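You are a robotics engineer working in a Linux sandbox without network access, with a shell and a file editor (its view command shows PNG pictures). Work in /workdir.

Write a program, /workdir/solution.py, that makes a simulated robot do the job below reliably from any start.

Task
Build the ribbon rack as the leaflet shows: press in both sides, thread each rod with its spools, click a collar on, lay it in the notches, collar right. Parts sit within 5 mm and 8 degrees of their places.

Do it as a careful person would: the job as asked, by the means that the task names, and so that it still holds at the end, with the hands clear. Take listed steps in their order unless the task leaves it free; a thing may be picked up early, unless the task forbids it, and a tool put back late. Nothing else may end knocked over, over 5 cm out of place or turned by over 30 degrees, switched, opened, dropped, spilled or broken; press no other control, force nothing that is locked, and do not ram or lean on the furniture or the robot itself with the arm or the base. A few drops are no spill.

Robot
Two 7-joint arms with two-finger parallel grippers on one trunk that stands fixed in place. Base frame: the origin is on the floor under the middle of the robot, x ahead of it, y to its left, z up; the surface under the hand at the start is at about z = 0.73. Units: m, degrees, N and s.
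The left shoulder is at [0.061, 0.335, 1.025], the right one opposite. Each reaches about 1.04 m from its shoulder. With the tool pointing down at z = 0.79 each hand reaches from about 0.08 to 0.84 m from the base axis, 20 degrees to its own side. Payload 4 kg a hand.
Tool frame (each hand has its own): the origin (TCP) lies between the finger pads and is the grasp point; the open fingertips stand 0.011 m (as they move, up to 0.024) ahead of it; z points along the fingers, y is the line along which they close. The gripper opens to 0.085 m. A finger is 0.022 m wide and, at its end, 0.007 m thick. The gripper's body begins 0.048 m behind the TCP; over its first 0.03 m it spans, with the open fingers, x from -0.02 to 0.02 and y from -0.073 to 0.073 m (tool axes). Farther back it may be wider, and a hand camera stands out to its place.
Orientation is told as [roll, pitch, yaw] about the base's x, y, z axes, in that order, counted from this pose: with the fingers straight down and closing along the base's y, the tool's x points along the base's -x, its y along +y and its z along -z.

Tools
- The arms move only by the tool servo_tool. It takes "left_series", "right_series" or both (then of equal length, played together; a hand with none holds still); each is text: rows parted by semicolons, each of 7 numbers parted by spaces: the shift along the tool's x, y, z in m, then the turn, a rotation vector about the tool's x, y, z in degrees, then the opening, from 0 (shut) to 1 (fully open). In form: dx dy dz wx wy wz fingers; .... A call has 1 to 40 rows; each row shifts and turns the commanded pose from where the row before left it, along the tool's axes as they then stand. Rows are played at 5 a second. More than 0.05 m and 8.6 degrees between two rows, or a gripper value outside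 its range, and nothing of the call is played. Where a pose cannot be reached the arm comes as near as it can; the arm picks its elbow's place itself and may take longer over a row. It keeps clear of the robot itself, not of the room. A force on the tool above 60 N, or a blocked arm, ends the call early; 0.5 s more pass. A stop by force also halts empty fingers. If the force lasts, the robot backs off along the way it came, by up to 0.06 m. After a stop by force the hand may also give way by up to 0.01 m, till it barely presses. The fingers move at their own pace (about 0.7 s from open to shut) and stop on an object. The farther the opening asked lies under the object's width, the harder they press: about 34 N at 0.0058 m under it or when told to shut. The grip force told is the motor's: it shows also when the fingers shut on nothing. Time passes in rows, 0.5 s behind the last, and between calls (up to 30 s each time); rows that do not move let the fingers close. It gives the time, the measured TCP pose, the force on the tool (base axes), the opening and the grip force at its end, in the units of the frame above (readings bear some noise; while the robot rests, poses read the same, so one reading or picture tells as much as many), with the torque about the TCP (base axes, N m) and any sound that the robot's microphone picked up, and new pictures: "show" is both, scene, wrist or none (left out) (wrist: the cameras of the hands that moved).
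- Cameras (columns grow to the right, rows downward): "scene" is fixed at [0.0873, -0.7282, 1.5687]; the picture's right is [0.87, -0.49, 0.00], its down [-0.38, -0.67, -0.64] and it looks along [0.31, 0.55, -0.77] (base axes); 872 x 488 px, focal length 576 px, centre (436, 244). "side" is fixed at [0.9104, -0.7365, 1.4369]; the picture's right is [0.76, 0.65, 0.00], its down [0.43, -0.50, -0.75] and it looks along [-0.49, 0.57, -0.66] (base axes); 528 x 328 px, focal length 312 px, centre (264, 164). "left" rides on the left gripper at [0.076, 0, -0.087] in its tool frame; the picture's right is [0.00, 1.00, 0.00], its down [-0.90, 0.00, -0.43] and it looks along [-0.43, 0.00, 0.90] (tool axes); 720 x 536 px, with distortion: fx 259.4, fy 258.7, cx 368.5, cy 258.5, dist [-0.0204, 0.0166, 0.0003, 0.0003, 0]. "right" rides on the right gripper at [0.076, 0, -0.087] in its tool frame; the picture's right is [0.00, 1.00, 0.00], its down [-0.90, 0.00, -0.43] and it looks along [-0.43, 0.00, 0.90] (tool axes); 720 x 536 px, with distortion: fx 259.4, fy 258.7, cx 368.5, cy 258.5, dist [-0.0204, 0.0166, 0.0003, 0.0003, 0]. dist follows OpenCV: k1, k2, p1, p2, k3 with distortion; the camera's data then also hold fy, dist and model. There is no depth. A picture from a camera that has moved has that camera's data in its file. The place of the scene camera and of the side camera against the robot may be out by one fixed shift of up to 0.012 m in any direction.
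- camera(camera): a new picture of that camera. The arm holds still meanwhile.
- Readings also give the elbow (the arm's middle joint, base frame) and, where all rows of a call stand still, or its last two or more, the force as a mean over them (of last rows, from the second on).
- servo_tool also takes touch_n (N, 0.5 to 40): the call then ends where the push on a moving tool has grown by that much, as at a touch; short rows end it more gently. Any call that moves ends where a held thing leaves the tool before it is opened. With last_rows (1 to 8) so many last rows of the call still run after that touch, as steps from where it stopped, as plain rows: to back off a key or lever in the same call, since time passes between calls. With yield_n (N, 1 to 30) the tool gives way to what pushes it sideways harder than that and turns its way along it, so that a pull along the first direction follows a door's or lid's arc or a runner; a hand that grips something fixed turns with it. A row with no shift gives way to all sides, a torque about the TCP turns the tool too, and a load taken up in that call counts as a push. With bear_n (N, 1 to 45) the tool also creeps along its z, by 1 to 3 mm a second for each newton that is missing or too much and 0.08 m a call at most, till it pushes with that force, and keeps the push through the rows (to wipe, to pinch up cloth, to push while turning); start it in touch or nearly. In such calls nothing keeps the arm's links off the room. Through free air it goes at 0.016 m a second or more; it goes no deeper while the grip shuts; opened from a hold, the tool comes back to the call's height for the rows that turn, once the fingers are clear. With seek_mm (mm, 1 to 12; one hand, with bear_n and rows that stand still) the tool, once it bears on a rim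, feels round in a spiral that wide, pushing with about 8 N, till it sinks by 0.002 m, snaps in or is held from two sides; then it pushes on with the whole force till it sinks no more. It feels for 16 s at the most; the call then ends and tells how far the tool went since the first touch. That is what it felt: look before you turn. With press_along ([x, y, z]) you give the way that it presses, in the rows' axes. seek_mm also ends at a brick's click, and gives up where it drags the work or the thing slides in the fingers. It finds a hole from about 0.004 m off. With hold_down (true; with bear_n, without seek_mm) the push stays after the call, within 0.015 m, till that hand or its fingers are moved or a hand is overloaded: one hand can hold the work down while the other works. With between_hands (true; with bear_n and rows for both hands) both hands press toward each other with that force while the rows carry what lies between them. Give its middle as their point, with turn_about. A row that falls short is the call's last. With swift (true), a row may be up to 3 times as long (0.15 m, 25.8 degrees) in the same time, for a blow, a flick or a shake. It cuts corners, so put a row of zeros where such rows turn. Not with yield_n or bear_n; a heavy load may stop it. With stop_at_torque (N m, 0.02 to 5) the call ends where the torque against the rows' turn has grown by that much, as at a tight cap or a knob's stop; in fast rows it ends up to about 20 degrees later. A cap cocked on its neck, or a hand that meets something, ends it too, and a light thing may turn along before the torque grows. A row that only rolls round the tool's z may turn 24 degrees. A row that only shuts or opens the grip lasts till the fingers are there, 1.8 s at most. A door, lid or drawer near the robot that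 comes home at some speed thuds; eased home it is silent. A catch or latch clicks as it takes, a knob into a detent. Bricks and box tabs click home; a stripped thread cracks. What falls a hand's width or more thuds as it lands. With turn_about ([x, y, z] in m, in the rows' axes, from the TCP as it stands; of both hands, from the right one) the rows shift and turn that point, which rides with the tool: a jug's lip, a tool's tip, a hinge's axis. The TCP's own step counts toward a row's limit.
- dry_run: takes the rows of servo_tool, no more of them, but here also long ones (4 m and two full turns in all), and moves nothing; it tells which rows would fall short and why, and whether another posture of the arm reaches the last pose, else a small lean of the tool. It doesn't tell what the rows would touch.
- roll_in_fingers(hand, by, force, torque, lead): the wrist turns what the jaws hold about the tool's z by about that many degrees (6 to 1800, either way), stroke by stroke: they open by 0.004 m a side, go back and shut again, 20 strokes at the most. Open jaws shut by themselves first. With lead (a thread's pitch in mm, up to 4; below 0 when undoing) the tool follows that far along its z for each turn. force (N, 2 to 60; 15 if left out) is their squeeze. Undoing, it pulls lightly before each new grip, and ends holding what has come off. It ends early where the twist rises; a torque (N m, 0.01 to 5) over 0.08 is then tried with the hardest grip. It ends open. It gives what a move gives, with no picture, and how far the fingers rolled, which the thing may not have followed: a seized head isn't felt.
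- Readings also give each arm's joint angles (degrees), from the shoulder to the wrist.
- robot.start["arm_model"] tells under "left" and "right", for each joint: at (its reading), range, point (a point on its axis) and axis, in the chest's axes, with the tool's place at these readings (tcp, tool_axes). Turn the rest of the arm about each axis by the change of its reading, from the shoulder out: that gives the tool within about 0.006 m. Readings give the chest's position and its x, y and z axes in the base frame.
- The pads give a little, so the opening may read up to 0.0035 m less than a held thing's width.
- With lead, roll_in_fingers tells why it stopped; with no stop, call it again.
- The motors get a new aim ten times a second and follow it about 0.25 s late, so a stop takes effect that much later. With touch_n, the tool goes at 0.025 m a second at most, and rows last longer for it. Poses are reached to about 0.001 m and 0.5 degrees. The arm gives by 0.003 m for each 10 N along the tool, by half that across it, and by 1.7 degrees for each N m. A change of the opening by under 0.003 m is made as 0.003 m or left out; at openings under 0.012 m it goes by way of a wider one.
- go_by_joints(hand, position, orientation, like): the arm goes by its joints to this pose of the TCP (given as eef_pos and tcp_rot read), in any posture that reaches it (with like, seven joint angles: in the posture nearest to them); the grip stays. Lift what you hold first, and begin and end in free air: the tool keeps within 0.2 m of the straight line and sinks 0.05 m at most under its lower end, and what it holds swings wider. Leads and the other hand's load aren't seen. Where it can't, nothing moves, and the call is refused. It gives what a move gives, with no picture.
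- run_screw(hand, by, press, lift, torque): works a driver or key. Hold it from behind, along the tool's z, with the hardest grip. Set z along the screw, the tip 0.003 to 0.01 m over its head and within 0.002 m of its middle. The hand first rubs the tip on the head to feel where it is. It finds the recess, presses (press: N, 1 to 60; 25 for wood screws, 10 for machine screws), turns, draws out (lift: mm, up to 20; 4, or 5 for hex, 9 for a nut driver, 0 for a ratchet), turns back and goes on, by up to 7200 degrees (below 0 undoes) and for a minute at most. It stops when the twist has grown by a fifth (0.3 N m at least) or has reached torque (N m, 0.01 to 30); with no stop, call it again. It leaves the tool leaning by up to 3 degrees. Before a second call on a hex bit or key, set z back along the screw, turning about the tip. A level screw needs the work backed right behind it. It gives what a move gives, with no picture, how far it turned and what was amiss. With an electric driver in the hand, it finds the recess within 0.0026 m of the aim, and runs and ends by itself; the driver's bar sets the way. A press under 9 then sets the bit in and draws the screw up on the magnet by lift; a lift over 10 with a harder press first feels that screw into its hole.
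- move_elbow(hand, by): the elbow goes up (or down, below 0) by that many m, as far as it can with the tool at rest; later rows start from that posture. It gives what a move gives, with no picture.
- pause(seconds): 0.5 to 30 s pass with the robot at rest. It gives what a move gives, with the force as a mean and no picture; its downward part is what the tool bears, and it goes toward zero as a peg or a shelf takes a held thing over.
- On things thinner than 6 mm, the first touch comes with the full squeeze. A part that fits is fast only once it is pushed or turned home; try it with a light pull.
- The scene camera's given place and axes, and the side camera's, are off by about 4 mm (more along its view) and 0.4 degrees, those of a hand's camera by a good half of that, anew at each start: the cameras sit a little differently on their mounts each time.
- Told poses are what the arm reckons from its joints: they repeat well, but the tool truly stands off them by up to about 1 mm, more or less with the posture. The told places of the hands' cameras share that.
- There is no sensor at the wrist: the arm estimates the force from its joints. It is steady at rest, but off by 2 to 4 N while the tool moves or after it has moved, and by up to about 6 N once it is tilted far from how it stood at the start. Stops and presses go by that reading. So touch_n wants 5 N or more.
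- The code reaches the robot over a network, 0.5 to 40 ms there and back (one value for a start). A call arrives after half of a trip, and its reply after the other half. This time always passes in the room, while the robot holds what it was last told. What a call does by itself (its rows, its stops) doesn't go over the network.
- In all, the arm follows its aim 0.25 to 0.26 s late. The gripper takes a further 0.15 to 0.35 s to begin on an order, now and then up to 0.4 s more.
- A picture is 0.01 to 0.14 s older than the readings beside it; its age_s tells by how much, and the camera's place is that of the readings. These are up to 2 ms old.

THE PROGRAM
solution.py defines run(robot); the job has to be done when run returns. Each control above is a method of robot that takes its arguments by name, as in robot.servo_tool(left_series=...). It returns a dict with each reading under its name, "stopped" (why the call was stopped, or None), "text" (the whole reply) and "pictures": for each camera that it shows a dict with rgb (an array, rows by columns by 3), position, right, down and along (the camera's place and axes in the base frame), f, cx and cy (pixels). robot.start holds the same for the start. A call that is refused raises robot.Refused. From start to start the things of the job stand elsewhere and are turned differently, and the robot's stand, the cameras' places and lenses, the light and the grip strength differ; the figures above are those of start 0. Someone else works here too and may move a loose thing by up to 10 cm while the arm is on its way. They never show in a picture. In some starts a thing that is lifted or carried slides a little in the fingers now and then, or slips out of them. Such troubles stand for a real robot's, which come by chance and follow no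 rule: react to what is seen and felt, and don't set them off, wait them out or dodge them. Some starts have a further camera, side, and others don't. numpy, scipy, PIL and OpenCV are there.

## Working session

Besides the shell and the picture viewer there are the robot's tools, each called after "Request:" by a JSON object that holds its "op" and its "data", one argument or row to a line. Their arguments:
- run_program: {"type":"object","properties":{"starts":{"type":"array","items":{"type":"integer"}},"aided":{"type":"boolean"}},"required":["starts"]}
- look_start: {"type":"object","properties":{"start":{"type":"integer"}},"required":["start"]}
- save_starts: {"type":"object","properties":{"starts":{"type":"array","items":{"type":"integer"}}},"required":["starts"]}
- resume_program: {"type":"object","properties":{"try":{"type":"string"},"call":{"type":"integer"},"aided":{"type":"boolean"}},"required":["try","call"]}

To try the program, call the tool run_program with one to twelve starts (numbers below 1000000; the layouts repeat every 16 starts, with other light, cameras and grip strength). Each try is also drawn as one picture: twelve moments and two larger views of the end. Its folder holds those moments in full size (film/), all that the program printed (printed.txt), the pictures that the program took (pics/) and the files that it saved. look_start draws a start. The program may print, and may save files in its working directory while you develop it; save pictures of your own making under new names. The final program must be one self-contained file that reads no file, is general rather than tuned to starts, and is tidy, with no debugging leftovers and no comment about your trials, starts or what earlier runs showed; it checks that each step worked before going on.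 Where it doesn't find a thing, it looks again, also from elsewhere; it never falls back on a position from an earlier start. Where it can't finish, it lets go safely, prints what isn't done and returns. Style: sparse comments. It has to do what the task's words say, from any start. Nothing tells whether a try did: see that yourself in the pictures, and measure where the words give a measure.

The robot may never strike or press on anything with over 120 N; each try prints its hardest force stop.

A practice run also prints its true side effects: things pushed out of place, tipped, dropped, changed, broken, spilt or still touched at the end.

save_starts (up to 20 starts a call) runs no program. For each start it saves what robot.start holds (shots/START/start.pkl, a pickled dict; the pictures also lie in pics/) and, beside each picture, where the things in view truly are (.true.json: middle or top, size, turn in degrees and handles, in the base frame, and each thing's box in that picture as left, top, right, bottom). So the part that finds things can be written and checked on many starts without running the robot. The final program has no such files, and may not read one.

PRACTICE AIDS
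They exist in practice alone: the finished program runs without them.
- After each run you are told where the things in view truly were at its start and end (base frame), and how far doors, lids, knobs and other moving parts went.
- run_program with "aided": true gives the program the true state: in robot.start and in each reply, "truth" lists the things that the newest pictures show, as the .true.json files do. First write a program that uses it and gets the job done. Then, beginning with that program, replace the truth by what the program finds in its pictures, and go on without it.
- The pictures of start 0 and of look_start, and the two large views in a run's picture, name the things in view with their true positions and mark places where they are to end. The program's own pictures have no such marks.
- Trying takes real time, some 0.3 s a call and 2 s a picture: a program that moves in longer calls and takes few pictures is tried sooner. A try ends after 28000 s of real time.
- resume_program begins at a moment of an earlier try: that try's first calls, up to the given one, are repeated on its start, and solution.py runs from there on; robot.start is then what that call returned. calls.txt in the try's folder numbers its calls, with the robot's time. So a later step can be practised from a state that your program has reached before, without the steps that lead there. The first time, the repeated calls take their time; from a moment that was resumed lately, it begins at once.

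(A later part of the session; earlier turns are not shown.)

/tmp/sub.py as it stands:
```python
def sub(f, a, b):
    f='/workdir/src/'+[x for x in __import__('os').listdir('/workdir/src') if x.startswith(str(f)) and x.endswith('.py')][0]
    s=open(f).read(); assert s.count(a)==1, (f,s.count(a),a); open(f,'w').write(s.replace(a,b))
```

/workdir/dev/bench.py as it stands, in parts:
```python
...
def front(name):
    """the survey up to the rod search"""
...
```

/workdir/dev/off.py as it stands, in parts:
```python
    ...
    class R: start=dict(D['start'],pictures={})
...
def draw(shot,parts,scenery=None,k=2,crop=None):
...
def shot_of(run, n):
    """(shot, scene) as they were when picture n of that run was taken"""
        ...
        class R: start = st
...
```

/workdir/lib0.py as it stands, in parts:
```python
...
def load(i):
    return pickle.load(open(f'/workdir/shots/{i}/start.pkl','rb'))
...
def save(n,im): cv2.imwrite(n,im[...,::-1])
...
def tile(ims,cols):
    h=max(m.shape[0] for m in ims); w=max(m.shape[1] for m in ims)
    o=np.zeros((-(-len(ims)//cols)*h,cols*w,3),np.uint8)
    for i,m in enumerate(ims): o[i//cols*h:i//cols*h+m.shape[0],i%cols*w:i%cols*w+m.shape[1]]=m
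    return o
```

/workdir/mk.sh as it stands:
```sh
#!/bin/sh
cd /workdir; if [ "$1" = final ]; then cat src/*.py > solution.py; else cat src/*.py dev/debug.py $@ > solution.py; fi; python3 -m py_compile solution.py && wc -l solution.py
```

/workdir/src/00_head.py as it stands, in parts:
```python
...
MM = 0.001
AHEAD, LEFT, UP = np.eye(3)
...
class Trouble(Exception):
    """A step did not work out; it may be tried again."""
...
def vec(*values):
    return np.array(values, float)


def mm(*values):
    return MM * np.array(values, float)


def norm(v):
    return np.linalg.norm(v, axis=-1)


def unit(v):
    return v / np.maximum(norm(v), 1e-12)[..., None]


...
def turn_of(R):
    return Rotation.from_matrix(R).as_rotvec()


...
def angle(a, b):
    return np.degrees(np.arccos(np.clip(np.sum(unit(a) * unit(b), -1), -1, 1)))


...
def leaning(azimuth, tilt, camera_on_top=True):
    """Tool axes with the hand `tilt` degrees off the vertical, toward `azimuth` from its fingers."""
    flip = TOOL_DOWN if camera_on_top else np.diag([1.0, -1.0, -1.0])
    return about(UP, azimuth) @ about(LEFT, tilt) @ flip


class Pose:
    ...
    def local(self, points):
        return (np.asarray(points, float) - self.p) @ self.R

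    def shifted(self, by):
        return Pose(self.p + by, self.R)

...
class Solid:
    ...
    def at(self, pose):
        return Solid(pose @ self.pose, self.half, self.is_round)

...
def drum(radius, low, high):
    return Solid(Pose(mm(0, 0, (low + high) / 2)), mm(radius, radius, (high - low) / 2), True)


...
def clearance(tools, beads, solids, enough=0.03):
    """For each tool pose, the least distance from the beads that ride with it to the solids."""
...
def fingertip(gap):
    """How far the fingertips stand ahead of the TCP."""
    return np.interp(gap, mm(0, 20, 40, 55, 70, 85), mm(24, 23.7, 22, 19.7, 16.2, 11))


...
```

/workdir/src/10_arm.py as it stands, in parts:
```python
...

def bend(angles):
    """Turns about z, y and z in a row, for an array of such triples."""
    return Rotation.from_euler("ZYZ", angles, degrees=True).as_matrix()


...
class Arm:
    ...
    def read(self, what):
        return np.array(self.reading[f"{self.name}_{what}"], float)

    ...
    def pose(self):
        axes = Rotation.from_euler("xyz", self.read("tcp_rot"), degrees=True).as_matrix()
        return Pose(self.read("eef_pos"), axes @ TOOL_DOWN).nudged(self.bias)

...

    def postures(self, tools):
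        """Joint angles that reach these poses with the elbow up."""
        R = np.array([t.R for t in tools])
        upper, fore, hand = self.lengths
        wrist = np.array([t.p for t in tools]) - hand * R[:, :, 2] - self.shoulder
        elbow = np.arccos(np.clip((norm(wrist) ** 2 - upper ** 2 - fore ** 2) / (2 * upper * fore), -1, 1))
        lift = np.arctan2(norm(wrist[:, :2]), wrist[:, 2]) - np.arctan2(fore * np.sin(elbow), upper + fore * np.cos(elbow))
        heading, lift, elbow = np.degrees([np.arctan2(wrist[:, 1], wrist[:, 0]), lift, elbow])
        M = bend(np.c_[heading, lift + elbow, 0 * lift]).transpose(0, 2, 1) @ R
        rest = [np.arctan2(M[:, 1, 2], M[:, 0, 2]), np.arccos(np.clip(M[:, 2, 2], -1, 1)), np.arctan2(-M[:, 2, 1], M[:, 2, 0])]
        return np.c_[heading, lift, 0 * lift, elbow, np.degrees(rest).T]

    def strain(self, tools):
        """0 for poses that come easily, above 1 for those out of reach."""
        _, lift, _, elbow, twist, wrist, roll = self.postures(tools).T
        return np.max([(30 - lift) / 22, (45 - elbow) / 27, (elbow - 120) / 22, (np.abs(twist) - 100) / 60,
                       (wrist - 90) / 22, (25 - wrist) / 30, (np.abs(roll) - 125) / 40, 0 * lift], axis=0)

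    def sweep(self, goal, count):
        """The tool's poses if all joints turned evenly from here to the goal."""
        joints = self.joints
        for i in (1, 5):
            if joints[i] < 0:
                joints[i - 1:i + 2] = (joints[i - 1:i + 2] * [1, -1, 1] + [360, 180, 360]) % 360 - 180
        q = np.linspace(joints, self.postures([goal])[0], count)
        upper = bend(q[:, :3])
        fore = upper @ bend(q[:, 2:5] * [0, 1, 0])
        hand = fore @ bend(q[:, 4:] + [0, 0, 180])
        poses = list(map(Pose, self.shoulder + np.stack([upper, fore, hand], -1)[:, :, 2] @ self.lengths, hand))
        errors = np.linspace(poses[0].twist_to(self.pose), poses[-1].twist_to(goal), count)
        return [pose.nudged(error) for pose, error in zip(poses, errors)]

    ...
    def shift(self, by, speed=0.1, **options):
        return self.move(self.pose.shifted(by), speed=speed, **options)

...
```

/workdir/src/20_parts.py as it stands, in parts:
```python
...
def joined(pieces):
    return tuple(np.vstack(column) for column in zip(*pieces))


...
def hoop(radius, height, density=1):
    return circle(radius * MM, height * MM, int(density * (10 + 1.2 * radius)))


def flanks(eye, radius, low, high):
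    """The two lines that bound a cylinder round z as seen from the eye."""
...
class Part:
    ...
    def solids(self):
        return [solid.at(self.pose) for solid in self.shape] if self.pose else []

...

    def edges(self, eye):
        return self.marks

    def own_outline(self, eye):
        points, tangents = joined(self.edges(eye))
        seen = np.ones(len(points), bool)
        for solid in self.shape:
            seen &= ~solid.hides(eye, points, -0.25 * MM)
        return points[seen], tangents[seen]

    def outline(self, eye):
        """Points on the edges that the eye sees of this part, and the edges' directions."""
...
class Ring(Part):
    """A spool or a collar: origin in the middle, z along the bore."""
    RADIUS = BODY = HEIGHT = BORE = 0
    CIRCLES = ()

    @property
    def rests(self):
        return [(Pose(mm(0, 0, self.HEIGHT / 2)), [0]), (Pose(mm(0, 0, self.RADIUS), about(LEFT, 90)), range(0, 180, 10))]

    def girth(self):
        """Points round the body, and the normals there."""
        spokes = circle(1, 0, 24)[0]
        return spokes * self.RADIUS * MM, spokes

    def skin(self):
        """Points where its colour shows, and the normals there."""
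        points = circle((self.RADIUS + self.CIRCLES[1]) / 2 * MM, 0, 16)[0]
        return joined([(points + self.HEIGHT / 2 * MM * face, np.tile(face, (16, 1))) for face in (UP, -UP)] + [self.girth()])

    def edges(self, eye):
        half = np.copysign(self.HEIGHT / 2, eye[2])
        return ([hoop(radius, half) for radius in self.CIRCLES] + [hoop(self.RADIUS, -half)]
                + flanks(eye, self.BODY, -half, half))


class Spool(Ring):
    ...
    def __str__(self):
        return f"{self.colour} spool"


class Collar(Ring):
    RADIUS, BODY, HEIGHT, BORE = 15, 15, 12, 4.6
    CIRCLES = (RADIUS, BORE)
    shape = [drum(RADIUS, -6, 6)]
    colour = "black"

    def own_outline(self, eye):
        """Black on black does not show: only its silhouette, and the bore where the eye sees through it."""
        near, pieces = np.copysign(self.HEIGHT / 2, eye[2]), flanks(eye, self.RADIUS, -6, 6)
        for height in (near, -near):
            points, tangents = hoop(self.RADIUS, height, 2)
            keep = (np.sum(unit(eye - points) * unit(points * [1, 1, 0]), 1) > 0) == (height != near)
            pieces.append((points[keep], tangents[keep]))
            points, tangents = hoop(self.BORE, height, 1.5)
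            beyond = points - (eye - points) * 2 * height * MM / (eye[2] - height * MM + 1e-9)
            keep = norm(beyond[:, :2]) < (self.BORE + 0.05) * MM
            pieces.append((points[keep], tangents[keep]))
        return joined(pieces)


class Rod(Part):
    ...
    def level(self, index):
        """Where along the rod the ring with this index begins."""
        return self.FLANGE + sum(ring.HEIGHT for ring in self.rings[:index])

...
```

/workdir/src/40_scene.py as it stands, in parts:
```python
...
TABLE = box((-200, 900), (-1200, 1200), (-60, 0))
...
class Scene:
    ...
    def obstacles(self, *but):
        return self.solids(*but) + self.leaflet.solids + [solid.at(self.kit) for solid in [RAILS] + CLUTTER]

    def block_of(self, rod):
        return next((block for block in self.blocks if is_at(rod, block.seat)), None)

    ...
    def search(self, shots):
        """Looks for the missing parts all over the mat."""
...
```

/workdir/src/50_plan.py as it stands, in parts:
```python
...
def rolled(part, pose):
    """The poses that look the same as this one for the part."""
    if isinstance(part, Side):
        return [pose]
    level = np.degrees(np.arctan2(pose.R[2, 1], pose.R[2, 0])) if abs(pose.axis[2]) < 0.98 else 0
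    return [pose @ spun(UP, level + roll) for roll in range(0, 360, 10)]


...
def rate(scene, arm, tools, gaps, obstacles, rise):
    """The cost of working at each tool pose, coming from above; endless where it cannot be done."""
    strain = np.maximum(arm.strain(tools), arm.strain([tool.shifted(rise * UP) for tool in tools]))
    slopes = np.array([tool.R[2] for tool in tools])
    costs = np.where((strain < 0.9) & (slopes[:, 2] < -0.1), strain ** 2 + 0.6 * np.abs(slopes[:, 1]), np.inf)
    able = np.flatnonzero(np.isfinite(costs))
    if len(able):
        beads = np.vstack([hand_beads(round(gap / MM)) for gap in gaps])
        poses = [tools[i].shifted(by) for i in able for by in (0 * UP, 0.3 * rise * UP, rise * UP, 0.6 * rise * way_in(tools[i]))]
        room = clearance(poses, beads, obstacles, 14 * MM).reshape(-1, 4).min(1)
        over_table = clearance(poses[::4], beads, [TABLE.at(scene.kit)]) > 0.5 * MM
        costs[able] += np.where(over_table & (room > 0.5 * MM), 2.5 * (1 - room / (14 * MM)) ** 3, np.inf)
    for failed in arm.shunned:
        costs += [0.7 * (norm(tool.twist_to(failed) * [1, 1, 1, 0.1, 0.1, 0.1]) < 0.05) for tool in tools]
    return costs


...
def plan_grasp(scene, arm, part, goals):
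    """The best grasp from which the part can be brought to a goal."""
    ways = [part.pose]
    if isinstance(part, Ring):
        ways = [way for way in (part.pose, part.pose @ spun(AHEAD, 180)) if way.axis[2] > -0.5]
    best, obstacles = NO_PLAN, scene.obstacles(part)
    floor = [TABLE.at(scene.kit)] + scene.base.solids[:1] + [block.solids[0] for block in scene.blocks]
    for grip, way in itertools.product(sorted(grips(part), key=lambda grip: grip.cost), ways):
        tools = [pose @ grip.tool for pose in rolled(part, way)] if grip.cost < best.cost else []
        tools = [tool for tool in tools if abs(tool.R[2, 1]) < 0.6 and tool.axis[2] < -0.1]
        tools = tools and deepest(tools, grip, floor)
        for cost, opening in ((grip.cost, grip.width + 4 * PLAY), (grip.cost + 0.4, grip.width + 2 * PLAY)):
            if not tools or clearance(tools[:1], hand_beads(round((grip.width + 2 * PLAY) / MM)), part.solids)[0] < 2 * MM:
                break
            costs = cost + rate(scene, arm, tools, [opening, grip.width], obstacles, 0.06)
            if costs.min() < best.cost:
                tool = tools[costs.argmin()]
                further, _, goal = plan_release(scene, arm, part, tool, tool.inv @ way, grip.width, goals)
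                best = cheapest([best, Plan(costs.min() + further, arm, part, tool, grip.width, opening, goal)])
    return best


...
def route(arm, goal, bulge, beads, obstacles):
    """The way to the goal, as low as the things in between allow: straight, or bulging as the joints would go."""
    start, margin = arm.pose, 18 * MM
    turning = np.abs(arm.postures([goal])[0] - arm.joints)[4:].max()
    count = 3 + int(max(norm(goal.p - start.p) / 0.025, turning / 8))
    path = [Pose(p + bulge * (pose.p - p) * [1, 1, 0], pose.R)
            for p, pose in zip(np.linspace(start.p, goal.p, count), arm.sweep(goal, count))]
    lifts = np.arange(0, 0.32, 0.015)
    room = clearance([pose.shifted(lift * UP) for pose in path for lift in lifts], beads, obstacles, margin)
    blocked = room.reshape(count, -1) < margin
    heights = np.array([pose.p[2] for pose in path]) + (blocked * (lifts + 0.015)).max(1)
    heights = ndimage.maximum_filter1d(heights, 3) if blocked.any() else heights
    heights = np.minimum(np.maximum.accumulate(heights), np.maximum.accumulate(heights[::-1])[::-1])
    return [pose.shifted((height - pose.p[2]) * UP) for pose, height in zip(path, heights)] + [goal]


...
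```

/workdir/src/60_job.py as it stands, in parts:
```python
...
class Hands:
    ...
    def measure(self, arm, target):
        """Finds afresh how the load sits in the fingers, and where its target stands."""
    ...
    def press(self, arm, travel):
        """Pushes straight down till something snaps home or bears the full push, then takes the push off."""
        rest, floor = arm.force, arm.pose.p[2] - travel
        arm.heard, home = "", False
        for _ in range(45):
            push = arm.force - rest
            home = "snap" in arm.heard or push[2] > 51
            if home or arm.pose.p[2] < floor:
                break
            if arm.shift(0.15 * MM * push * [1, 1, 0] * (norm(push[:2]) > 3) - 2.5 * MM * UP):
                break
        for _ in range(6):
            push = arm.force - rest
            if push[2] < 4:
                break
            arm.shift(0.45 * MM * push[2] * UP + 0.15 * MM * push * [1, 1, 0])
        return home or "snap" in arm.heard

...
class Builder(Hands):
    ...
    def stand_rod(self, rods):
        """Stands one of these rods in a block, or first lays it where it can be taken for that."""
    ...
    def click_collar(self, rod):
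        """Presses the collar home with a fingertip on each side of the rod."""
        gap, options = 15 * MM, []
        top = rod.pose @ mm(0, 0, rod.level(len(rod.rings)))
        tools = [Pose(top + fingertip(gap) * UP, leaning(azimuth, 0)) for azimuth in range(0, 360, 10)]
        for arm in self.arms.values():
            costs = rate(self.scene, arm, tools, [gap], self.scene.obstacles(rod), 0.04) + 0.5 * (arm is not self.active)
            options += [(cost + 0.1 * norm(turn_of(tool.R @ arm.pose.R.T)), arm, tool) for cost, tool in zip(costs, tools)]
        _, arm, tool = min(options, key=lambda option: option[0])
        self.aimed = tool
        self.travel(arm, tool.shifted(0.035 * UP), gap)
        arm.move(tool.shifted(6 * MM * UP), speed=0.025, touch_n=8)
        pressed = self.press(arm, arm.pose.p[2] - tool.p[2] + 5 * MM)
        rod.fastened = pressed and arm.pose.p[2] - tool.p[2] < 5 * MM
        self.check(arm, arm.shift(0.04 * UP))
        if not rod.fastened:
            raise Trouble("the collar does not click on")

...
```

```bash
cd /workdir && awk '$1>265 && $1<350' runs/015_start41/log.txt | cut -c1-150 | cut -c1-130; grep -n "shot" runs/015_start38/log.txt | awk '$2>524 && $2<538' | cut -c1-40
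```

```text
 265.9   shot 27 right bias [ 0.   0.3 -1. ] j [   4.   84.  -62.   51.    8.   66. -101.]
 265.9   fit rod 85/96 moved [-1.2 -0.3 -0.1] tilt 0.0
 265.9 PRESS_SIDE left
 265.9   TAKE side [   3.2 -174.6   48.7] 2.07 right az179 tilt24 cam+0.4 in part [19.6 -0.  75.5] open 26
 272.3   shot 28 right bias [-0.7  0.5 -0.7] j [31. 39. 12. 91. -3. 29. 26.]
 272.3   fit side 82/95 moved [-0.8  0.2 -0.3] tilt 0.0
 283.4   shot 29 right bias [-0.3  0.8 -0.5] j [49. 55. 16. 62. -4. 46. 44.]
 283.4   fit base 95/92 moved [-1.6  0.7 -0.8] tilt 0.0
 283.4   measure az180 tilt23 cam+0.4 hold [-0.7  0.1  0.8] [-0.   0.2 -0.1] gap 10.0 supports 72/60 72/60 44/54 54/56 40/57 32/62
 285.3      right [22.1 62.7 98.3] F [ 2.  -1.8  0.1] gap 10.0 
 287.4      right [21.8 62.2 86.9] F [-1.  -0.3 -1.4] gap 10.0 
 288.7      right [22.1 62.2 83.2] F [0.4 1.6 0.4] gap 10.0 
 288.7   lower None
 289.8      right [21.7 62.5 83. ] F [0.8 1.  4.3] gap 10.0 
 290.9      right [21.9 62.6 82.9] F [-0.7 -0.2  6.8] gap 10.0 
 292.0      right [22.  62.5 82.8] F [-0.7 -0.1  8.8] gap 10.0 
 293.1      right [22.5 62.7 82.5] F [-2.1 -1.7 11.7] gap 10.0 
 294.2      right [22.5 62.7 82.5] F [-2.1 -1.7 13.6] gap 10.0 
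 295.3      right [22.5 62.8 82.5] F [-3.  -2.5 15.9] gap 10.0 
 296.4      right [22.5 62.6 82.4] F [-3.1 -2.3 19.1] gap 10.0 
 297.5      right [22.4 62.6 82.4] F [-1.3 -1.5 20.4] gap 10.0 
 298.6      right [22.4 62.6 82.3] F [-3.3 -3.1 24. ] gap 10.0 
 299.8      right [22.3 62.6 82.2] F [-3.5 -3.  25.7] gap 10.0 
 300.9      right [22.3 62.6 82.1] F [-4.  -2.9 29. ] gap 10.0 
 302.0      right [21.8 62.3 81. ] F [-3.2 -1.6 28.3] gap 10.0  heard: snap
 303.3      right [21.9 62.2 81. ] F [ 3.   3.9 13.6] gap 10.0 
 304.4      right [20.7 61.4 81.1] F [3.6 2.8 9.5] gap 10.0 
 305.5      right [19.3 60.5 81.3] F [2.1 1.4 6.7] gap 10.0 
 306.6      right [18.7 59.9 81.4] F [2.7 3.8 4.3] gap 10.0 
 306.6   press True
 309.8   shot 30 right bias [-0.5  0.6 -0.7] j [50. 55. 16. 57. -4. 52. 45.]
 309.8   fit base 88/186 moved [-3.2 -2.9 -0.7] tilt 0.0
 309.8 PRESS_SIDE right
 309.8   TAKE side [   3.6 -124.7   48.7] 0.02 right az174 tilt0 cam+0.0 in part [22.  0. 76.] open 26
 313.3   shot 31 right bias [-0.4  0.6 -0.8] j [25. 54.  6. 51.  5. 75. 21.]
 313.3   fit side 83/136 moved [-1.4  0.4 -0.5] tilt 0.0
 322.9   shot 32 right bias [-0.5  0.7 -0.7] j [32. 62.  6. 41.  5. 78. 28.]
 322.9   fit base 86/168 moved [0.1 0.2 0.1] tilt 0.0
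 322.9   measure az68 tilt0 cam-0.0 hold [-0.4  0.2  0.4] [-0.1 -0.2  0.1] gap 10.0 supports 85/71 85/71 59/44 20/54 29/50 28/44 8
 324.9      right [ 21.5 -63.1  99.5] F [ 1.1 -1.5  0. ] gap 10.0 
 327.0      right [ 21.5 -63.7  88.3] F [ 1.2  0.4 -0.3] gap 10.0 
 328.3      right [ 21.3 -63.5  85. ] F [ 1.9 -0.9  0.8] gap 10.0 
 328.3   lower None
 329.4      right [ 21.5 -63.4  84.9] F [ 1.3 -1.3  4.8] gap 10.0 
 330.5      right [ 21.5 -63.2  84.9] F [ 1.7 -2.   7.2] gap 10.0 
 331.6      right [ 22.  -63.1  84.5] F [ 0.8 -2.4 10.2] gap 10.0 
 332.7      right [ 22.  -62.6  84.5] F [-2.2 -2.9 14.8] gap 10.0 
 333.8      right [ 21.9 -62.7  84.4] F [-2.3 -3.  17. ] gap 10.0 
 334.9      right [ 21.9 -62.8  84.3] F [-2.  -2.7 19.8] gap 10.0 
 336.0      right [ 21.8 -62.7  84.3] F [-3.  -3.2 22.5] gap 10.0 
 337.1      right [ 21.7 -63.   84.2] F [-2.5 -2.7 24.1] gap 10.0 
 338.2      right [ 21.7 -62.9  84.1] F [-3.9 -3.4 26.9] gap 10.0 
 339.3      right [ 21.6 -63.   84. ] F [-2.6 -3.7 29.3] gap 10.0 
 340.4      right [ 21.6 -63.   83. ] F [-1.9 -2.1 30.7] gap 10.0 
 341.5      right [ 21.2 -63.2  78.7] F [-1.5 -2.2 28.2] gap 10.0  heard: snap
 342.8      right [ 21.2 -63.3  78.7] F [ 5.8  1.9 12. ] gap 10.0 
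 343.9      right [ 19.6 -63.8  78.8] F [3.8 1.1 8. ] gap 10.0 
 345.0      right [ 18.4 -64.2  79. ] F [3.6 2.7 1.8] gap 10.0 
 345.0   press True
 348.7   shot 33 right bias [-0.2  0.7 -0.8] j [30. 58.  6. 46.  5. 76. 26.]
 348.7   fit base 84/280 moved [-2.5 -0.7 -0.2] tilt 0.0
 348.7 THREAD rod
 348.7   TAKE green spool [  18.7 -407.2   11.6] 0.19 right az109 tilt37 cam+0.6 in part [-1.1  2.9 10.9] open 66
227: 525.8   shot 61 right bias [ 0.2 -0
230: 527.2   shot 62 right bias [ 0.3 -0
233: 529.0   shot 63 right bias [ 0.  -0
236: 530.6   shot 64 right bias [-0.   0
241: 534.5   shot 65 right bias [ 0.5 -0
244: 537.3   shot 66 right bias [ 0.4 -0
```

```bash
cd /workdir && for r in runs/015_* runs/012_*; do echo $r $(grep -A2 "press True" $r/log.txt | grep "fit base" | sed 's/.*moved//; s/tilt.*//'); done; awk '$1>646 && $1<659' runs/015_start34/log.txt | cut -c1-100;  awk '$1>458 && $1<474' runs/015_start38/log.txt | cut -c1-100; cat > /tmp/i.py <<'E'
exec(open('/workdir/dev/off.py').read())
ims=[]
for n in (61,62,63,64,65,66):
    s,W=shot_of('015_start38',n); a=s.arm; H=object.__new__(Hands); H.scene=W; H.shoot=lambda arm:s; H.measure(a,None); s.image=s.image*1.3
    ims.append(draw(s,[a.held],k=4,crop=(a.held.centre,250)))
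save('v/x.png',tile(ims,3))
E
export OMP_NUM_THREADS=1 OPENBLAS_NUM_THREADS=1; python3 /tmp/i.py
```

```text
runs/015_start34 [ 0.3 -0.7 -0.3] [ 0.2 -0. -0.3]
runs/015_start35 [-1.4 -1.7 -0.1] [ 0.3 -0.1 0. ]
runs/015_start38 [ 0.5 -0.1 -0.7] [ 0.3 0. -0.1]
runs/015_start40 [-0.3 -0.2 -0.3] [ 0.3 -0.3 0.3]
runs/015_start41 [-3.2 -2.9 -0.7] [-2.5 -0.7 -0.2]
runs/015_start42 [-1.3 -0.4 0.2] [ 0.3 -0.2 -0.4]
runs/012_start0 [ 0.3 -0.4 -0.7] [ 0.1 0.3 -0.2]
runs/012_start1 [-1.4 -1.2 -0.3] [-0.1 0.1 -0. ]
runs/012_start20 [-1. -0.5 -0.6] [-0.5 0. -0.1]
runs/012_start4 [-0.1 0.3 -0.3] [-0.1 -0.3 -0. ]
runs/012_start5 [ 0.7 -0.1 -0.1] [ 0.1 -0.4 -0.2]
runs/012_start7 [-2.4 0.2 -0.5] [ 0.4 -0.4 -0.1]
 646.2   shot 86 left bias [ 0.7  1.3 -0.7] j [  9.  30. -30.  99.  -1.  64. 122.]
 646.2   fit rod 70/236 moved [ 0.   0.2 -0.2] tilt 0.0
 646.2 CLICK_COLLAR rod
 652.5      left [-106.   135.4  157.1] F [-0.3  0.2  0.2] gap 15.6 
 653.6      left [-105.4  134.8  156.7] F [-0.6  0.6  7.2] gap 15.6 
 654.8      left [-105.1  134.9  156.6] F [-0.8  0.1 10.8] gap 15.6 
 655.9      left [-104.9  134.9  155.8] F [-1.7 -0.4 13.7] gap 15.6  heard: snap
 657.0      left [-105.3  135.4  156. ] F [-0.2 -0.9  2.8] gap 15.6 
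 657.0   press True
 658.5 LAY rod
 658.5   TAKE rod [-105.8  135.7   76.4] 0.32 right az160 tilt60 cam-0.9 in part [-9.8  3.6 76. ] op
 458.7   shot 56 left bias [-1.4  0.2 -0.1] j [-19.  31.  -0.  91. -17.  45.  52.]
 458.7   fit rod 66/246 moved [ 0.5 -0.3 -0.3] tilt 0.0
 458.7 CLICK_COLLAR rod
 465.0      left [-106.4  134.8  157.8] F [-0.4  1.4 -3.6] gap 14.9 
 466.1      left [-105.8  134.7  156.6] F [ 0.3 -0.3  0.1] gap 14.9 
 467.2      left [-105.7  134.4  156.5] F [0.1 0.1 2.8] gap 14.9 
 468.4      left [-105.7  134.5  156.4] F [-0.7 -0.2  5.8] gap 14.9 
 469.5      left [-105.6  134.3  155.7] F [-1.9 -0.5 10.6] gap 14.9  heard: snap
 470.6      left [-105.7  134.6  155.7] F [-1.3 -0.2  1.1] gap 14.9 
 471.7      left [-105.9  134.9  155.7] F [-0.1  1.  -1.5] gap 14.9 
 471.7   press True
 473.2 LAY rod
 473.2   TAKE rod [-106.7  135.2   76.2] 0.44 right az169 tilt60 cam-0.9 in part [-10.2   1.8  76. ]
```

View /workdir/v/x.png

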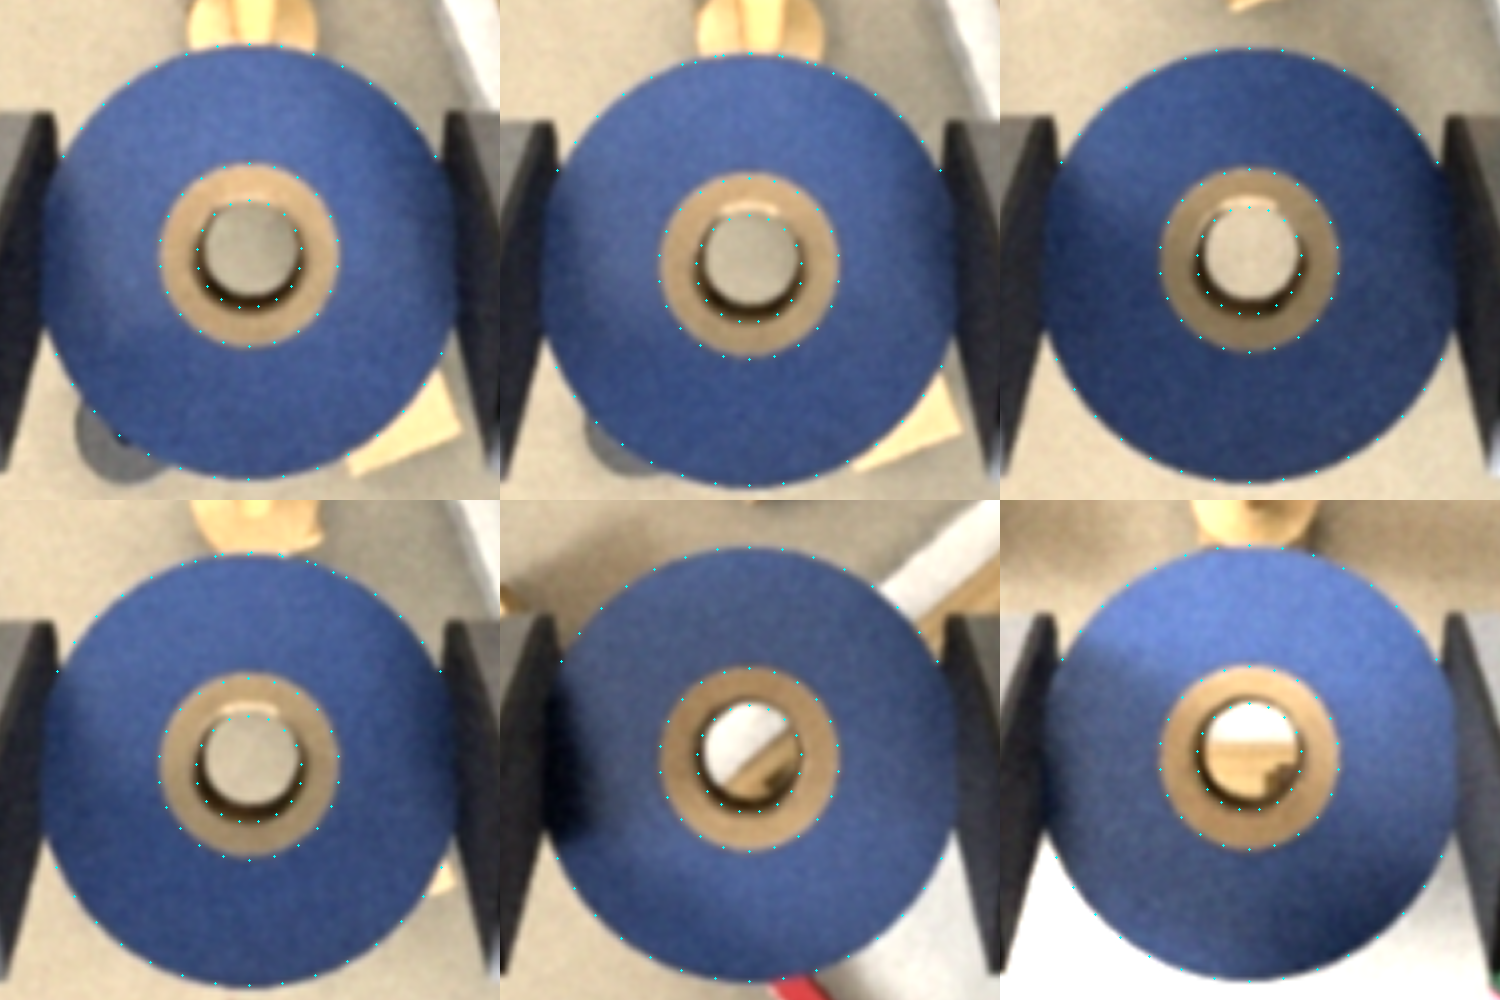

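```bash
cd /workdir && python3 - <<'E'
exec(open('/tmp/sub.py').read())
sub(20,'''    def edges(self, eye):
        half = np.copysign(self.HEIGHT / 2, eye[2])
        return ([hoop(radius, half) for radius in self.CIRCLES] + [hoop(self.RADIUS, -half)]
                + flanks(eye, self.BODY, -half, half))


class Spool(Ring):
    RADIUS, BODY, HEIGHT, BORE = 25, 24.7, 22, 6.15
    CIRCLES = (RADIUS, 10.5, BORE)
    shape = [drum(RADIUS, -11, 11)]
''','''    def bore_rim(self, eye, height):
        """The stretch of the bore's rim at one end that the eye sees against the opening at the other."""
        points, tangents = hoop(self.BORE, height, 1.5)
        beyond = points - (eye - points) * 2 * height * MM / (eye[2] - height * MM + 1e-9)
        keep = norm(beyond[:, :2]) < (self.BORE + 0.05) * MM
        return points[keep], tangents[keep]


class Spool(Ring):
    RADIUS, HUB, BORE, HEIGHT = 25, 10.5, 6.15, 22
    shape = [drum(RADIUS, -11, 11)]
''')
sub(20,'''    RADIUS = BODY = HEIGHT = BORE = 0
    CIRCLES = ()
''','''    RADIUS = HUB = BORE = HEIGHT = 0
''')
sub(20,"(self.RADIUS + self.CIRCLES[1]) / 2","(self.RADIUS + self.HUB) / 2")
sub(20,'''        return f"{self.colour} spool"
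''','''        return f"{self.colour} spool"

    def edges(self, eye):
        near = np.copysign(self.HEIGHT / 2, eye[2])
        return [hoop(radius, near) for radius in (self.RADIUS, self.HUB, self.BORE)] + [hoop(self.RADIUS, -near)]

    def own_outline(self, eye):
        return joined([super().own_outline(eye), self.bore_rim(eye, -np.copysign(self.HEIGHT / 2, eye[2]))])
''')
sub(20,'''    RADIUS, BODY, HEIGHT, BORE = 15, 15, 12, 4.6
    CIRCLES = (RADIUS, BORE)
''','''    RADIUS, HUB, BORE, HEIGHT = 15, 4.6, 4.6, 12
''')
sub(20,'''            pieces.append((points[keep], tangents[keep]))
            points, tangents = hoop(self.BORE, height, 1.5)
            beyond = points - (eye - points) * 2 * height * MM / (eye[2] - height * MM + 1e-9)
            keep = norm(beyond[:, :2]) < (self.BORE + 0.05) * MM
            pieces.append((points[keep], tangents[keep]))
''','''            pieces += [(points[keep], tangents[keep]), self.bore_rim(eye, height)]
''')
sub(60,'''            if arm.shift(0.15 * MM * push * [1, 1, 0] * (norm(push[:2]) > 3) - 2.5 * MM * UP):
''','''            if arm.shift(-2.5 * MM * UP):
''')
sub(60,"arm.shift(0.45 * MM * push[2] * UP + 0.15 * MM * push * [1, 1, 0])","arm.shift(0.45 * MM * push[2] * UP)")
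E
cat > /tmp/i.py <<'E'
exec(open('/workdir/dev/off.py').read())
_adj=adjust
def test(run,n):
    s,W=shot_of(run,n); a=s.arm; H=object.__new__(Hands); H.scene=W; H.shoot=lambda arm:s; sup=[]
    def pitch(): ax=s.tool.R.T@a.held.pose.axis; return np.degrees(np.arctan2(ax[0],-ax[2]))
    def adj(*x,**k): r=_adj(*x,**k); sup.append('%d/%d:%.1f'%(100*r[0][0],r[1][0],pitch())); return r
    globals()['adjust']=adj; H.measure(a,None); globals()['adjust']=_adj
    print(run,n,a.held,(a.hold@mm(0,0,11)*1e3).round(1),'%.1f'%pitch(),*sup)
for n in (61,62,63,64,65,66): test('015_start38',n)
L=open('runs/015_start42/log.txt').read().split('\n')
for i,l in enumerate(L):
    if 'measure' in l and 'gap 49' in l and 'tilt3' in l and 'cam+0.6' in l:
        n=[int(x.split()[2]) for x in L[i-3:i] if ' shot ' in x][-1]; test('015_start42',n)
E
export OMP_NUM_THREADS=1 OPENBLAS_NUM_THREADS=1; python3 /tmp/i.py
```

```text
015_start38 61 blue spool [-2.3  0.1  8.2] 36.9 85/95:36.9 85/95:36.9 80/95:37.6 81/83:30.6 48/84:69.2 46/88:6.9
015_start38 62 blue spool [-2.4  0.1  8.2] 36.9 83/95:36.9 83/95:36.9 65/87:50.2 82/85:27.2 49/91:63.7 46/89:7.3
015_start38 63 blue spool [-2.4  0.1  8.2] 36.5 84/95:36.5 84/95:36.5 82/95:37.0 80/87:26.5 65/88:50.9 28/88:-7.2
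015_start38 64 blue spool [-2.4  0.1  8.2] 36.7 84/95:36.7 84/95:36.7 85/95:37.3 79/86:26.8 51/92:61.2 40/86:3.3
015_start38 65 blue spool [-2.4  0.1  7.9] 33.5 81/85:33.5 81/85:33.5 88/95:36.3 53/92:17.6 57/87:50.4 31/87:-5.5
015_start38 66 blue spool [-2.4  0.1  8.1] 35.9 89/95:35.9 89/95:35.9 88/95:36.7 83/82:29.2 47/92:60.0 38/86:2.1
015_start42 75 green spool [2.1 0.1 3.9] 38.3 86/95:38.3 86/95:38.3 62/86:50.4 70/82:28.9 47/82:70.7 46/89:6.4
```

```bash
cd /workdir && python3 - <<'E'
exec(open('/tmp/sub.py').read())
sub(10,'''    def strain(self, tools):
        """0 for poses that come easily, above 1 for those out of reach."""
        _, lift, _, elbow, twist, wrist, roll = self.postures(tools).T
        return np.max([(30 - lift) / 22, (45 - elbow) / 27, (elbow - 120) / 22, (np.abs(twist) - 100) / 60,
                       (wrist - 90) / 22, (25 - wrist) / 30, (np.abs(roll) - 125) / 40, 0 * lift], axis=0)
''','''    def strain(self, tools):
        """0 for poses that come easily, above 1 for those out of reach or too near the other arm."""
        _, lift, _, elbow, twist, bend, roll = self.postures(tools).T
        apart = norm(self.wrists(tools)[:, :2] + self.shoulder[:2] * [0, 2])
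        across = -np.sign(self.shoulder[1]) * np.array([tool.p[1] for tool in tools])
        return np.max([(30 - lift) / 22, (45 - elbow) / 27, (elbow - 120) / 22, (np.abs(twist) - 100) / 60,
                       (bend - 90) / 22, (25 - bend) / 30, (np.abs(roll) - 125) / 40, (0.34 - apart) / 0.12,
                       (across - 0.25) / 0.22, 0 * lift], axis=0)

    def drawn_in(self, tool):
        """The pose, drawn toward the shoulder as far as it takes to keep the elbow bent."""
        wrist = self.wrists([tool])[0]
        limit = np.sqrt(max((0.99 * self.lengths[:2].sum()) ** 2 - wrist[2] ** 2, 0))
        return tool.shifted(min(limit - norm(wrist[:2]), 0) * unit(wrist * [1, 1, 0]))
''')
sub(10,'''    def postures(self, tools):
        """Joint angles that reach these poses with the elbow up."""
        R = np.array([t.R for t in tools])
        upper, fore, hand = self.lengths
        wrist = np.array([t.p for t in tools]) - hand * R[:, :, 2] - self.shoulder
''','''    def wrists(self, tools):
        """Where the wrist is at these poses, seen from the shoulder."""
        return np.array([tool.p - self.lengths[2] * tool.axis for tool in tools]) - self.shoulder

    def postures(self, tools):
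        """Joint angles that reach these poses with the elbow up."""
        R, wrist = np.array([tool.R for tool in tools]), self.wrists(tools)
        upper, fore, _ = self.lengths
''')
import re
s=open('/workdir/src/10_arm.py').read()
s=s.replace('def bend(angles)','def turns(angles)').replace('M = bend(','M = turns(').replace('upper = bend(','upper = turns(').replace('upper @ bend(','upper @ turns(').replace('fore @ bend(','fore @ turns(')
open('/workdir/src/10_arm.py','w').write(s)
sub(50,"room = clearance([pose.shifted(lift * UP) for pose in path for lift in lifts], beads, obstacles, margin)",
       "room = clearance([arm.drawn_in(pose.shifted(lift * UP)) for pose in path for lift in lifts], beads, obstacles, margin)")
sub(50,"return [pose.shifted((height - pose.p[2]) * UP) for pose, height in zip(path, heights)] + [goal]",
       "return [arm.drawn_in(pose.shifted((height - pose.p[2]) * UP)) for pose, height in zip(path, heights)] + [goal]")
sub(50,'''    floor = [TABLE.at(scene.kit)] + scene.base.solids[:1] + [block.solids[0] for block in scene.blocks]
''','''    floor = [TABLE.at(scene.kit)] + (obstacles if isinstance(part, Rod) else scene.base.solids[:1])
''')
sub(60,'''        gap, options = 15 * MM, []
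        top = rod.pose @ mm(0, 0, rod.level(len(rod.rings)))
        tools = [Pose(top + fingertip(gap) * UP, leaning(azimuth, 0)) for azimuth in range(0, 360, 10)]
        for arm in self.arms.values():
            costs = rate(self.scene, arm, tools, [gap], self.scene.obstacles(rod), 0.04) + 0.5 * (arm is not self.active)
            options += [(cost + 0.1 * norm(turn_of(tool.R @ arm.pose.R.T)), arm, tool) for cost, tool in zip(costs, tools)]
        _, arm, tool = min(options, key=lambda option: option[0])
''','''        gap, options = 15 * MM, []
        top = rod.pose @ mm(0, 0, rod.level(len(rod.rings)))
        for arm, tilt in itertools.product(self.arms.values(), (0, 10, 20, 30)):
            lowest = Pose(vec(5 * MM * (tilt > 0), 0, -fingertip(gap)))
            tools = [Pose(top, leaning(azimuth, tilt)) @ lowest for azimuth in range(0, 360, 10)]
            costs = rate(self.scene, arm, tools, [gap], self.scene.obstacles(rod), 0.04)
            costs += tilt / 50 + 0.5 * (arm is not self.active) + [0.1 * norm(turn_of(t.R @ arm.pose.R.T)) for t in tools]
            options.append((costs.min(), arm, tools[costs.argmin()]))
        cost, arm, tool = min(options, key=lambda option: option[0])
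        if cost == np.inf:
            raise Trouble("the collar is out of reach")
''')
E
cat > /tmp/i.py <<'E'
exec(open('/workdir/dev/off.py').read())
print(leaning(180,20)); 
s,W=shot_of('015_start38',64); print(s.arm.lengths, s.arm.shoulder)
st=pickle.load(open('runs/015_start38/start.pkl','rb')); print(st['arm_model']['left']['range'])
for r in ('015_start34','015_start35','015_start40','015_start41','015_start42'):
    st=pickle.load(open('runs/%s/start.pkl'%r,'rb')); print(st['chest position'],st['arm_model']['left']['point'][1])
E
export OMP_NUM_THREADS=1 OPENBLAS_NUM_THREADS=1; python3 /tmp/i.py
```

```text
[[ 0.94 -0.    0.34]
 [-0.   -1.   -0.  ]
 [ 0.34  0.   -0.94]]
[0.42 0.31 0.31] [ 0.06 -0.33  1.02]
[[-175.0, 175.0], [-126.0, 126.0], [-175.0, 175.0], [2.0, 145.0], [-175.0, 175.0], [-117.0, 117.0], [-175.0, 175.0]]
[0.0002, 0.0001, 1.0248] [0.0627, 0.3347, 0.0]
[-0.0001, 0.0, 1.0248] [0.059, 0.3353, 0.0]
[0.0001, -0.0, 1.025] [0.0594, 0.3353, 0.0]
[-0.0001, 0.0, 1.0247] [0.0579, 0.3349, 0.0]
[0.0, -0.0, 1.0246] [0.0605, 0.3354, 0.0]
```

```bash
cd /workdir && cat > /tmp/g.py <<'E'
exec(open('/workdir/dev/bench.py').read())
def att(t):
    back=-t.axis; return "%d/%d%s"%(np.degrees(np.arctan2(back[1],back[0]))%360,angle(back,UP),'+' if t.R[2,0]>0 else '-')
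def desc(p):
    if not p.arm: return 'NONE'
    return '%s %.1f %s h%d d%d t%d'%(p.arm.name[0],p.cost,att(p.tool),p.part.pose.local(p.tool.p)[2]*1e3,1e3*norm(p.part.pose.local(p.tool.p)[:2]),angle(-p.tool.axis,p.part.pose.axis))
class Done(Exception): pass
class B(Builder):
    def __init__(s,A,W): s.arms,s.scene,s.active=A,W,A['left']
    def take(s,p):
        print('   take',(W.kit.local(p.part.centre)*1e3).round() if p.arm else '',desc(p),end=' ')
        if not p.arm: raise Done
        s.p=p; return p.arm
    def put(s,arm,goals,*a):
        s.p.part.pose=goals()[s.p.goal][1]; print('->',(W.kit.local(s.p.part.centre)*1e3).round(),'%.0fs'%(time.time()-t0),flush=True)
for name in sys.argv[1:]:
    f='/tmp/G_%s.pkl'%name; A,S,W=front(name)
    if os.path.exists(f): W=pickle.load(open(f,'rb'))
    else: W.search(S); pickle.dump(W,open(f,'wb'))
    print('==',name,'%.3f %.3f'%tuple(W.kit.p[:2])); b=B(A,W)
    try:
        for k in range(6):
            loose=[r for r in W.rods if not W.block_of(r)]; t0=time.time()
            if loose: b.stand_rod(loose)
    except Done: print()
E
export OMP_NUM_THREADS=1 OPENBLAS_NUM_THREADS=1; (python3 /tmp/g.py 0 1 2 3 5 6 7 8 > /tmp/o1 2>&1 &  python3 /tmp/g.py 9 10 11 12 13 14 15 > /tmp/o2 2>&1; wait); cat /tmp/o1 /tmp/o2
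```

```text
== 0 0.524 -0.150
   take [-70. 132.  72.] l 0.1 179/54- h80 d6 t54 -> [-106.  135.   77.] 3s
   take [ 35. 136.  62.] l 0.3 21/23- h80 d6 t54 -> [ 94. 135.  77.] 1s
== 1 0.476 -0.049
   take [-74. 130.  72.] l 0.1 81/54- h80 d6 t54 -> [-106.  135.   77.] 5s
   take [161. 144.  58.] l 0.7 210/15- h56 d6 t54 -> [ 94. 135.  77.] 2s
== 2 0.525 0.051
   take [-104.  228.   26.] l 1.3 88/10+ h69 d14 t70 -> [-106.  135.   77.] 7s
   take [ 86. 169.  12.] l 3.0 25/14+ h118 d19 t82 -> [ -6. 135.  77.] 3s
== 3 0.475 -0.051
   take [-140.  114.   73.] l 0.1 61/54- h68 d6 t55 -> [-106.  135.   77.] 2s
   take [ -5. 164.  13.] r 1.2 117/17+ h119 d21 t81 -> [ 94. 135.  77.] 1s
== 5 0.575 -0.149
   take [ -5. 109.  12.] r 2.7 259/9+ h2 d11 t96 -> [ 100. -385.   12.] 3s
   take [ 100. -385.   12.] r 1.5 30/13+ h66 d14 t82 -> [-106.  135.   77.] 1s
== 6 0.675 -0.050
   take [-23. 180.  12.] l 1.9 40/32- h47 d15 t70 -> [-106.  135.   77.] 5s
   take [101.  46.  25.] r 3.3 243/21+ h139 d20 t70 -> [ 94. 135.  77.] 3s
== 7 0.575 0.050
   take [-100.   97.   12.] r 1.1 180/14+ h118 d19 t82 -> [ -6. 135.  77.] 1s
== 8 0.574 0.001
   take [-10. 102.  20.] r 3.3 112/13- h2 d11 t96 -> [ 115. -340.   12.] 4s
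   take [ 115. -340.   12.] l 1.0 137/41+ h88 d17 t54 -> [-106.  135.   77.] 1s
== 9 0.625 0.050
   take [  9. 179.  14.] l 1.2 167/13+ h134 d19 t82 -> [ 94. 135.  77.] 4s
   take [-115.  237.   11.] l 2.6 74/16+ h66 d18 t82 -> [-106.  135.   77.] 1s
== 10 0.526 -0.151
   take [-12. 109.  12.] l 2.1 285/9+ h3 d7 t96 -> [115. 350.  12.] 3s
   take [115. 350.  12.] l 0.7 222/41+ h88 d17 t54 -> [ 94. 135.  77.] 1s
== 11 0.575 -0.099
   take [ 61. 140.  72.] l 0.1 70/54- h68 d6 t55 -> [ 94. 135.  77.] 0s
== 12 0.624 -0.150
   take [ 90. 106.  11.] r 3.4 238/9+ h2 d11 t96 -> [  40. -295.   12.] 2s
   take [  40. -295.   12.] r 1.3 119/25+ h81 d15 t70 -> [ -6. 135.  77.] 1s
== 13 0.577 -0.100
   take [-65. 118.  72.] l 0.1 190/55- h80 d6 t54 -> [-106.  135.   77.] 0s
== 14 0.476 -0.150
   take [-29.  69.  26.] r 1.7 308/24+ h138 d9 t55 -> [-106.  135.   77.] 6s
   take [ -0. 109.  28.] l 1.2 237/21+ h134 d7 t69 -> [ 94. 135.  77.] 1s
== 15 0.574 -0.050
   take [-13. 181.  13.] l 1.3 25/27- h47 d14 t70 -> [ -6. 135.  77.] 4s
   take [91. 88. 22.] r 2.1 272/20+ h117 d7 t82 -> [-106.  135.   77.] 1s
```

```bash
cd /workdir && python3 - <<'E'
exec(open('/tmp/sub.py').read())
sub(50,"arm.strain([tool.shifted(rise * UP) for tool in tools]))","arm.strain([tool.shifted(rise * UP) for tool in tools]) - 0.15)")
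sub(50,"for roll in range(0, 360, 10)]","for roll in range(0, 360, 6 if isinstance(part, Rod) else 10)]")
E
export OMP_NUM_THREADS=1 OPENBLAS_NUM_THREADS=1; (python3 /tmp/g.py 2 5 6 8 > /tmp/o1 2>&1 &  python3 /tmp/g.py 9 10 12 > /tmp/o2 2>&1; wait); cat /tmp/o1 /tmp/o2; ./mk.sh; awk '$1>66 && $1<78' runs/015_start41/log.txt | cut -c1-150; grep -B12 -A1 "^ *[0-9]* .*camera" runs/015_start41/calls.txt | sed -n '1,3p' | cut -c1-200
```

```text
== 2 0.525 0.051
   take [-104.  228.   26.] l 1.3 88/10+ h69 d14 t70 -> [-106.  135.   77.] 9s
   take [ 86. 169.  12.] l 3.0 25/14+ h118 d19 t82 -> [ -6. 135.  77.] 5s
== 5 0.575 -0.149
   take [ -5. 109.  12.] r 2.6 258/5- h3 d7 t96 -> [  55. -415.   12.] 5s
   take [  55. -415.   12.] r 1.0 210/40+ h73 d13 t54 -> [-106.  135.   77.] 2s
== 6 0.675 -0.050
   take [-23. 180.  12.] l 1.9 45/35- h47 d15 t70 -> [-106.  135.   77.] 9s
   take [101.  46.  25.] r 2.9 252/19+ h109 d20 t70 -> [ 94. 135.  77.] 5s
== 8 0.574 0.001
   take [-10. 102.  20.] r 3.3 107/14- h2 d11 t96 -> [ 115. -340.   12.] 7s
   take [ 115. -340.   12.] l 1.0 142/41+ h87 d16 t55 -> [-106.  135.   77.] 3s
== 9 0.625 0.050
   take [  9. 179.  14.] r 1.1 174/41+ h128 d17 t54 -> [ 94. 135.  77.] 6s
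   take [-115.  237.   11.] l 2.5 74/16+ h66 d18 t82 -> [-106.  135.   77.] 1s
== 10 0.526 -0.151
   take [-12. 109.  12.] l 2.1 285/5- h3 d7 t96 -> [115. 350.  12.] 4s
   take [115. 350.  12.] l 0.6 217/41+ h87 d16 t54 -> [ 94. 135.  77.] 2s
== 12 0.624 -0.150
   take [ 90. 106.  11.] r 3.6 238/11+ h2 d11 t96 -> [  40. -295.   12.] 4s
   take [  40. -295.   12.] r 1.2 132/26+ h69 d15 t70 -> [ -6. 135.  77.] 2s
1904 solution.py
  77.0      left [ 84.4 153.8 174.4] F [ 2.3  1.3 -0.4] gap 0.0 stopped in row 27 (left hand): the held thing left the tool; the commanded pose is now
  77.0 TROUBLE stand_rod the rod slipped out of the fingers
  77.0 LOOK_AGAIN
1 0.1 s dry_run
2 5.8 s servo_tool
3 5.9 s dry_run
```

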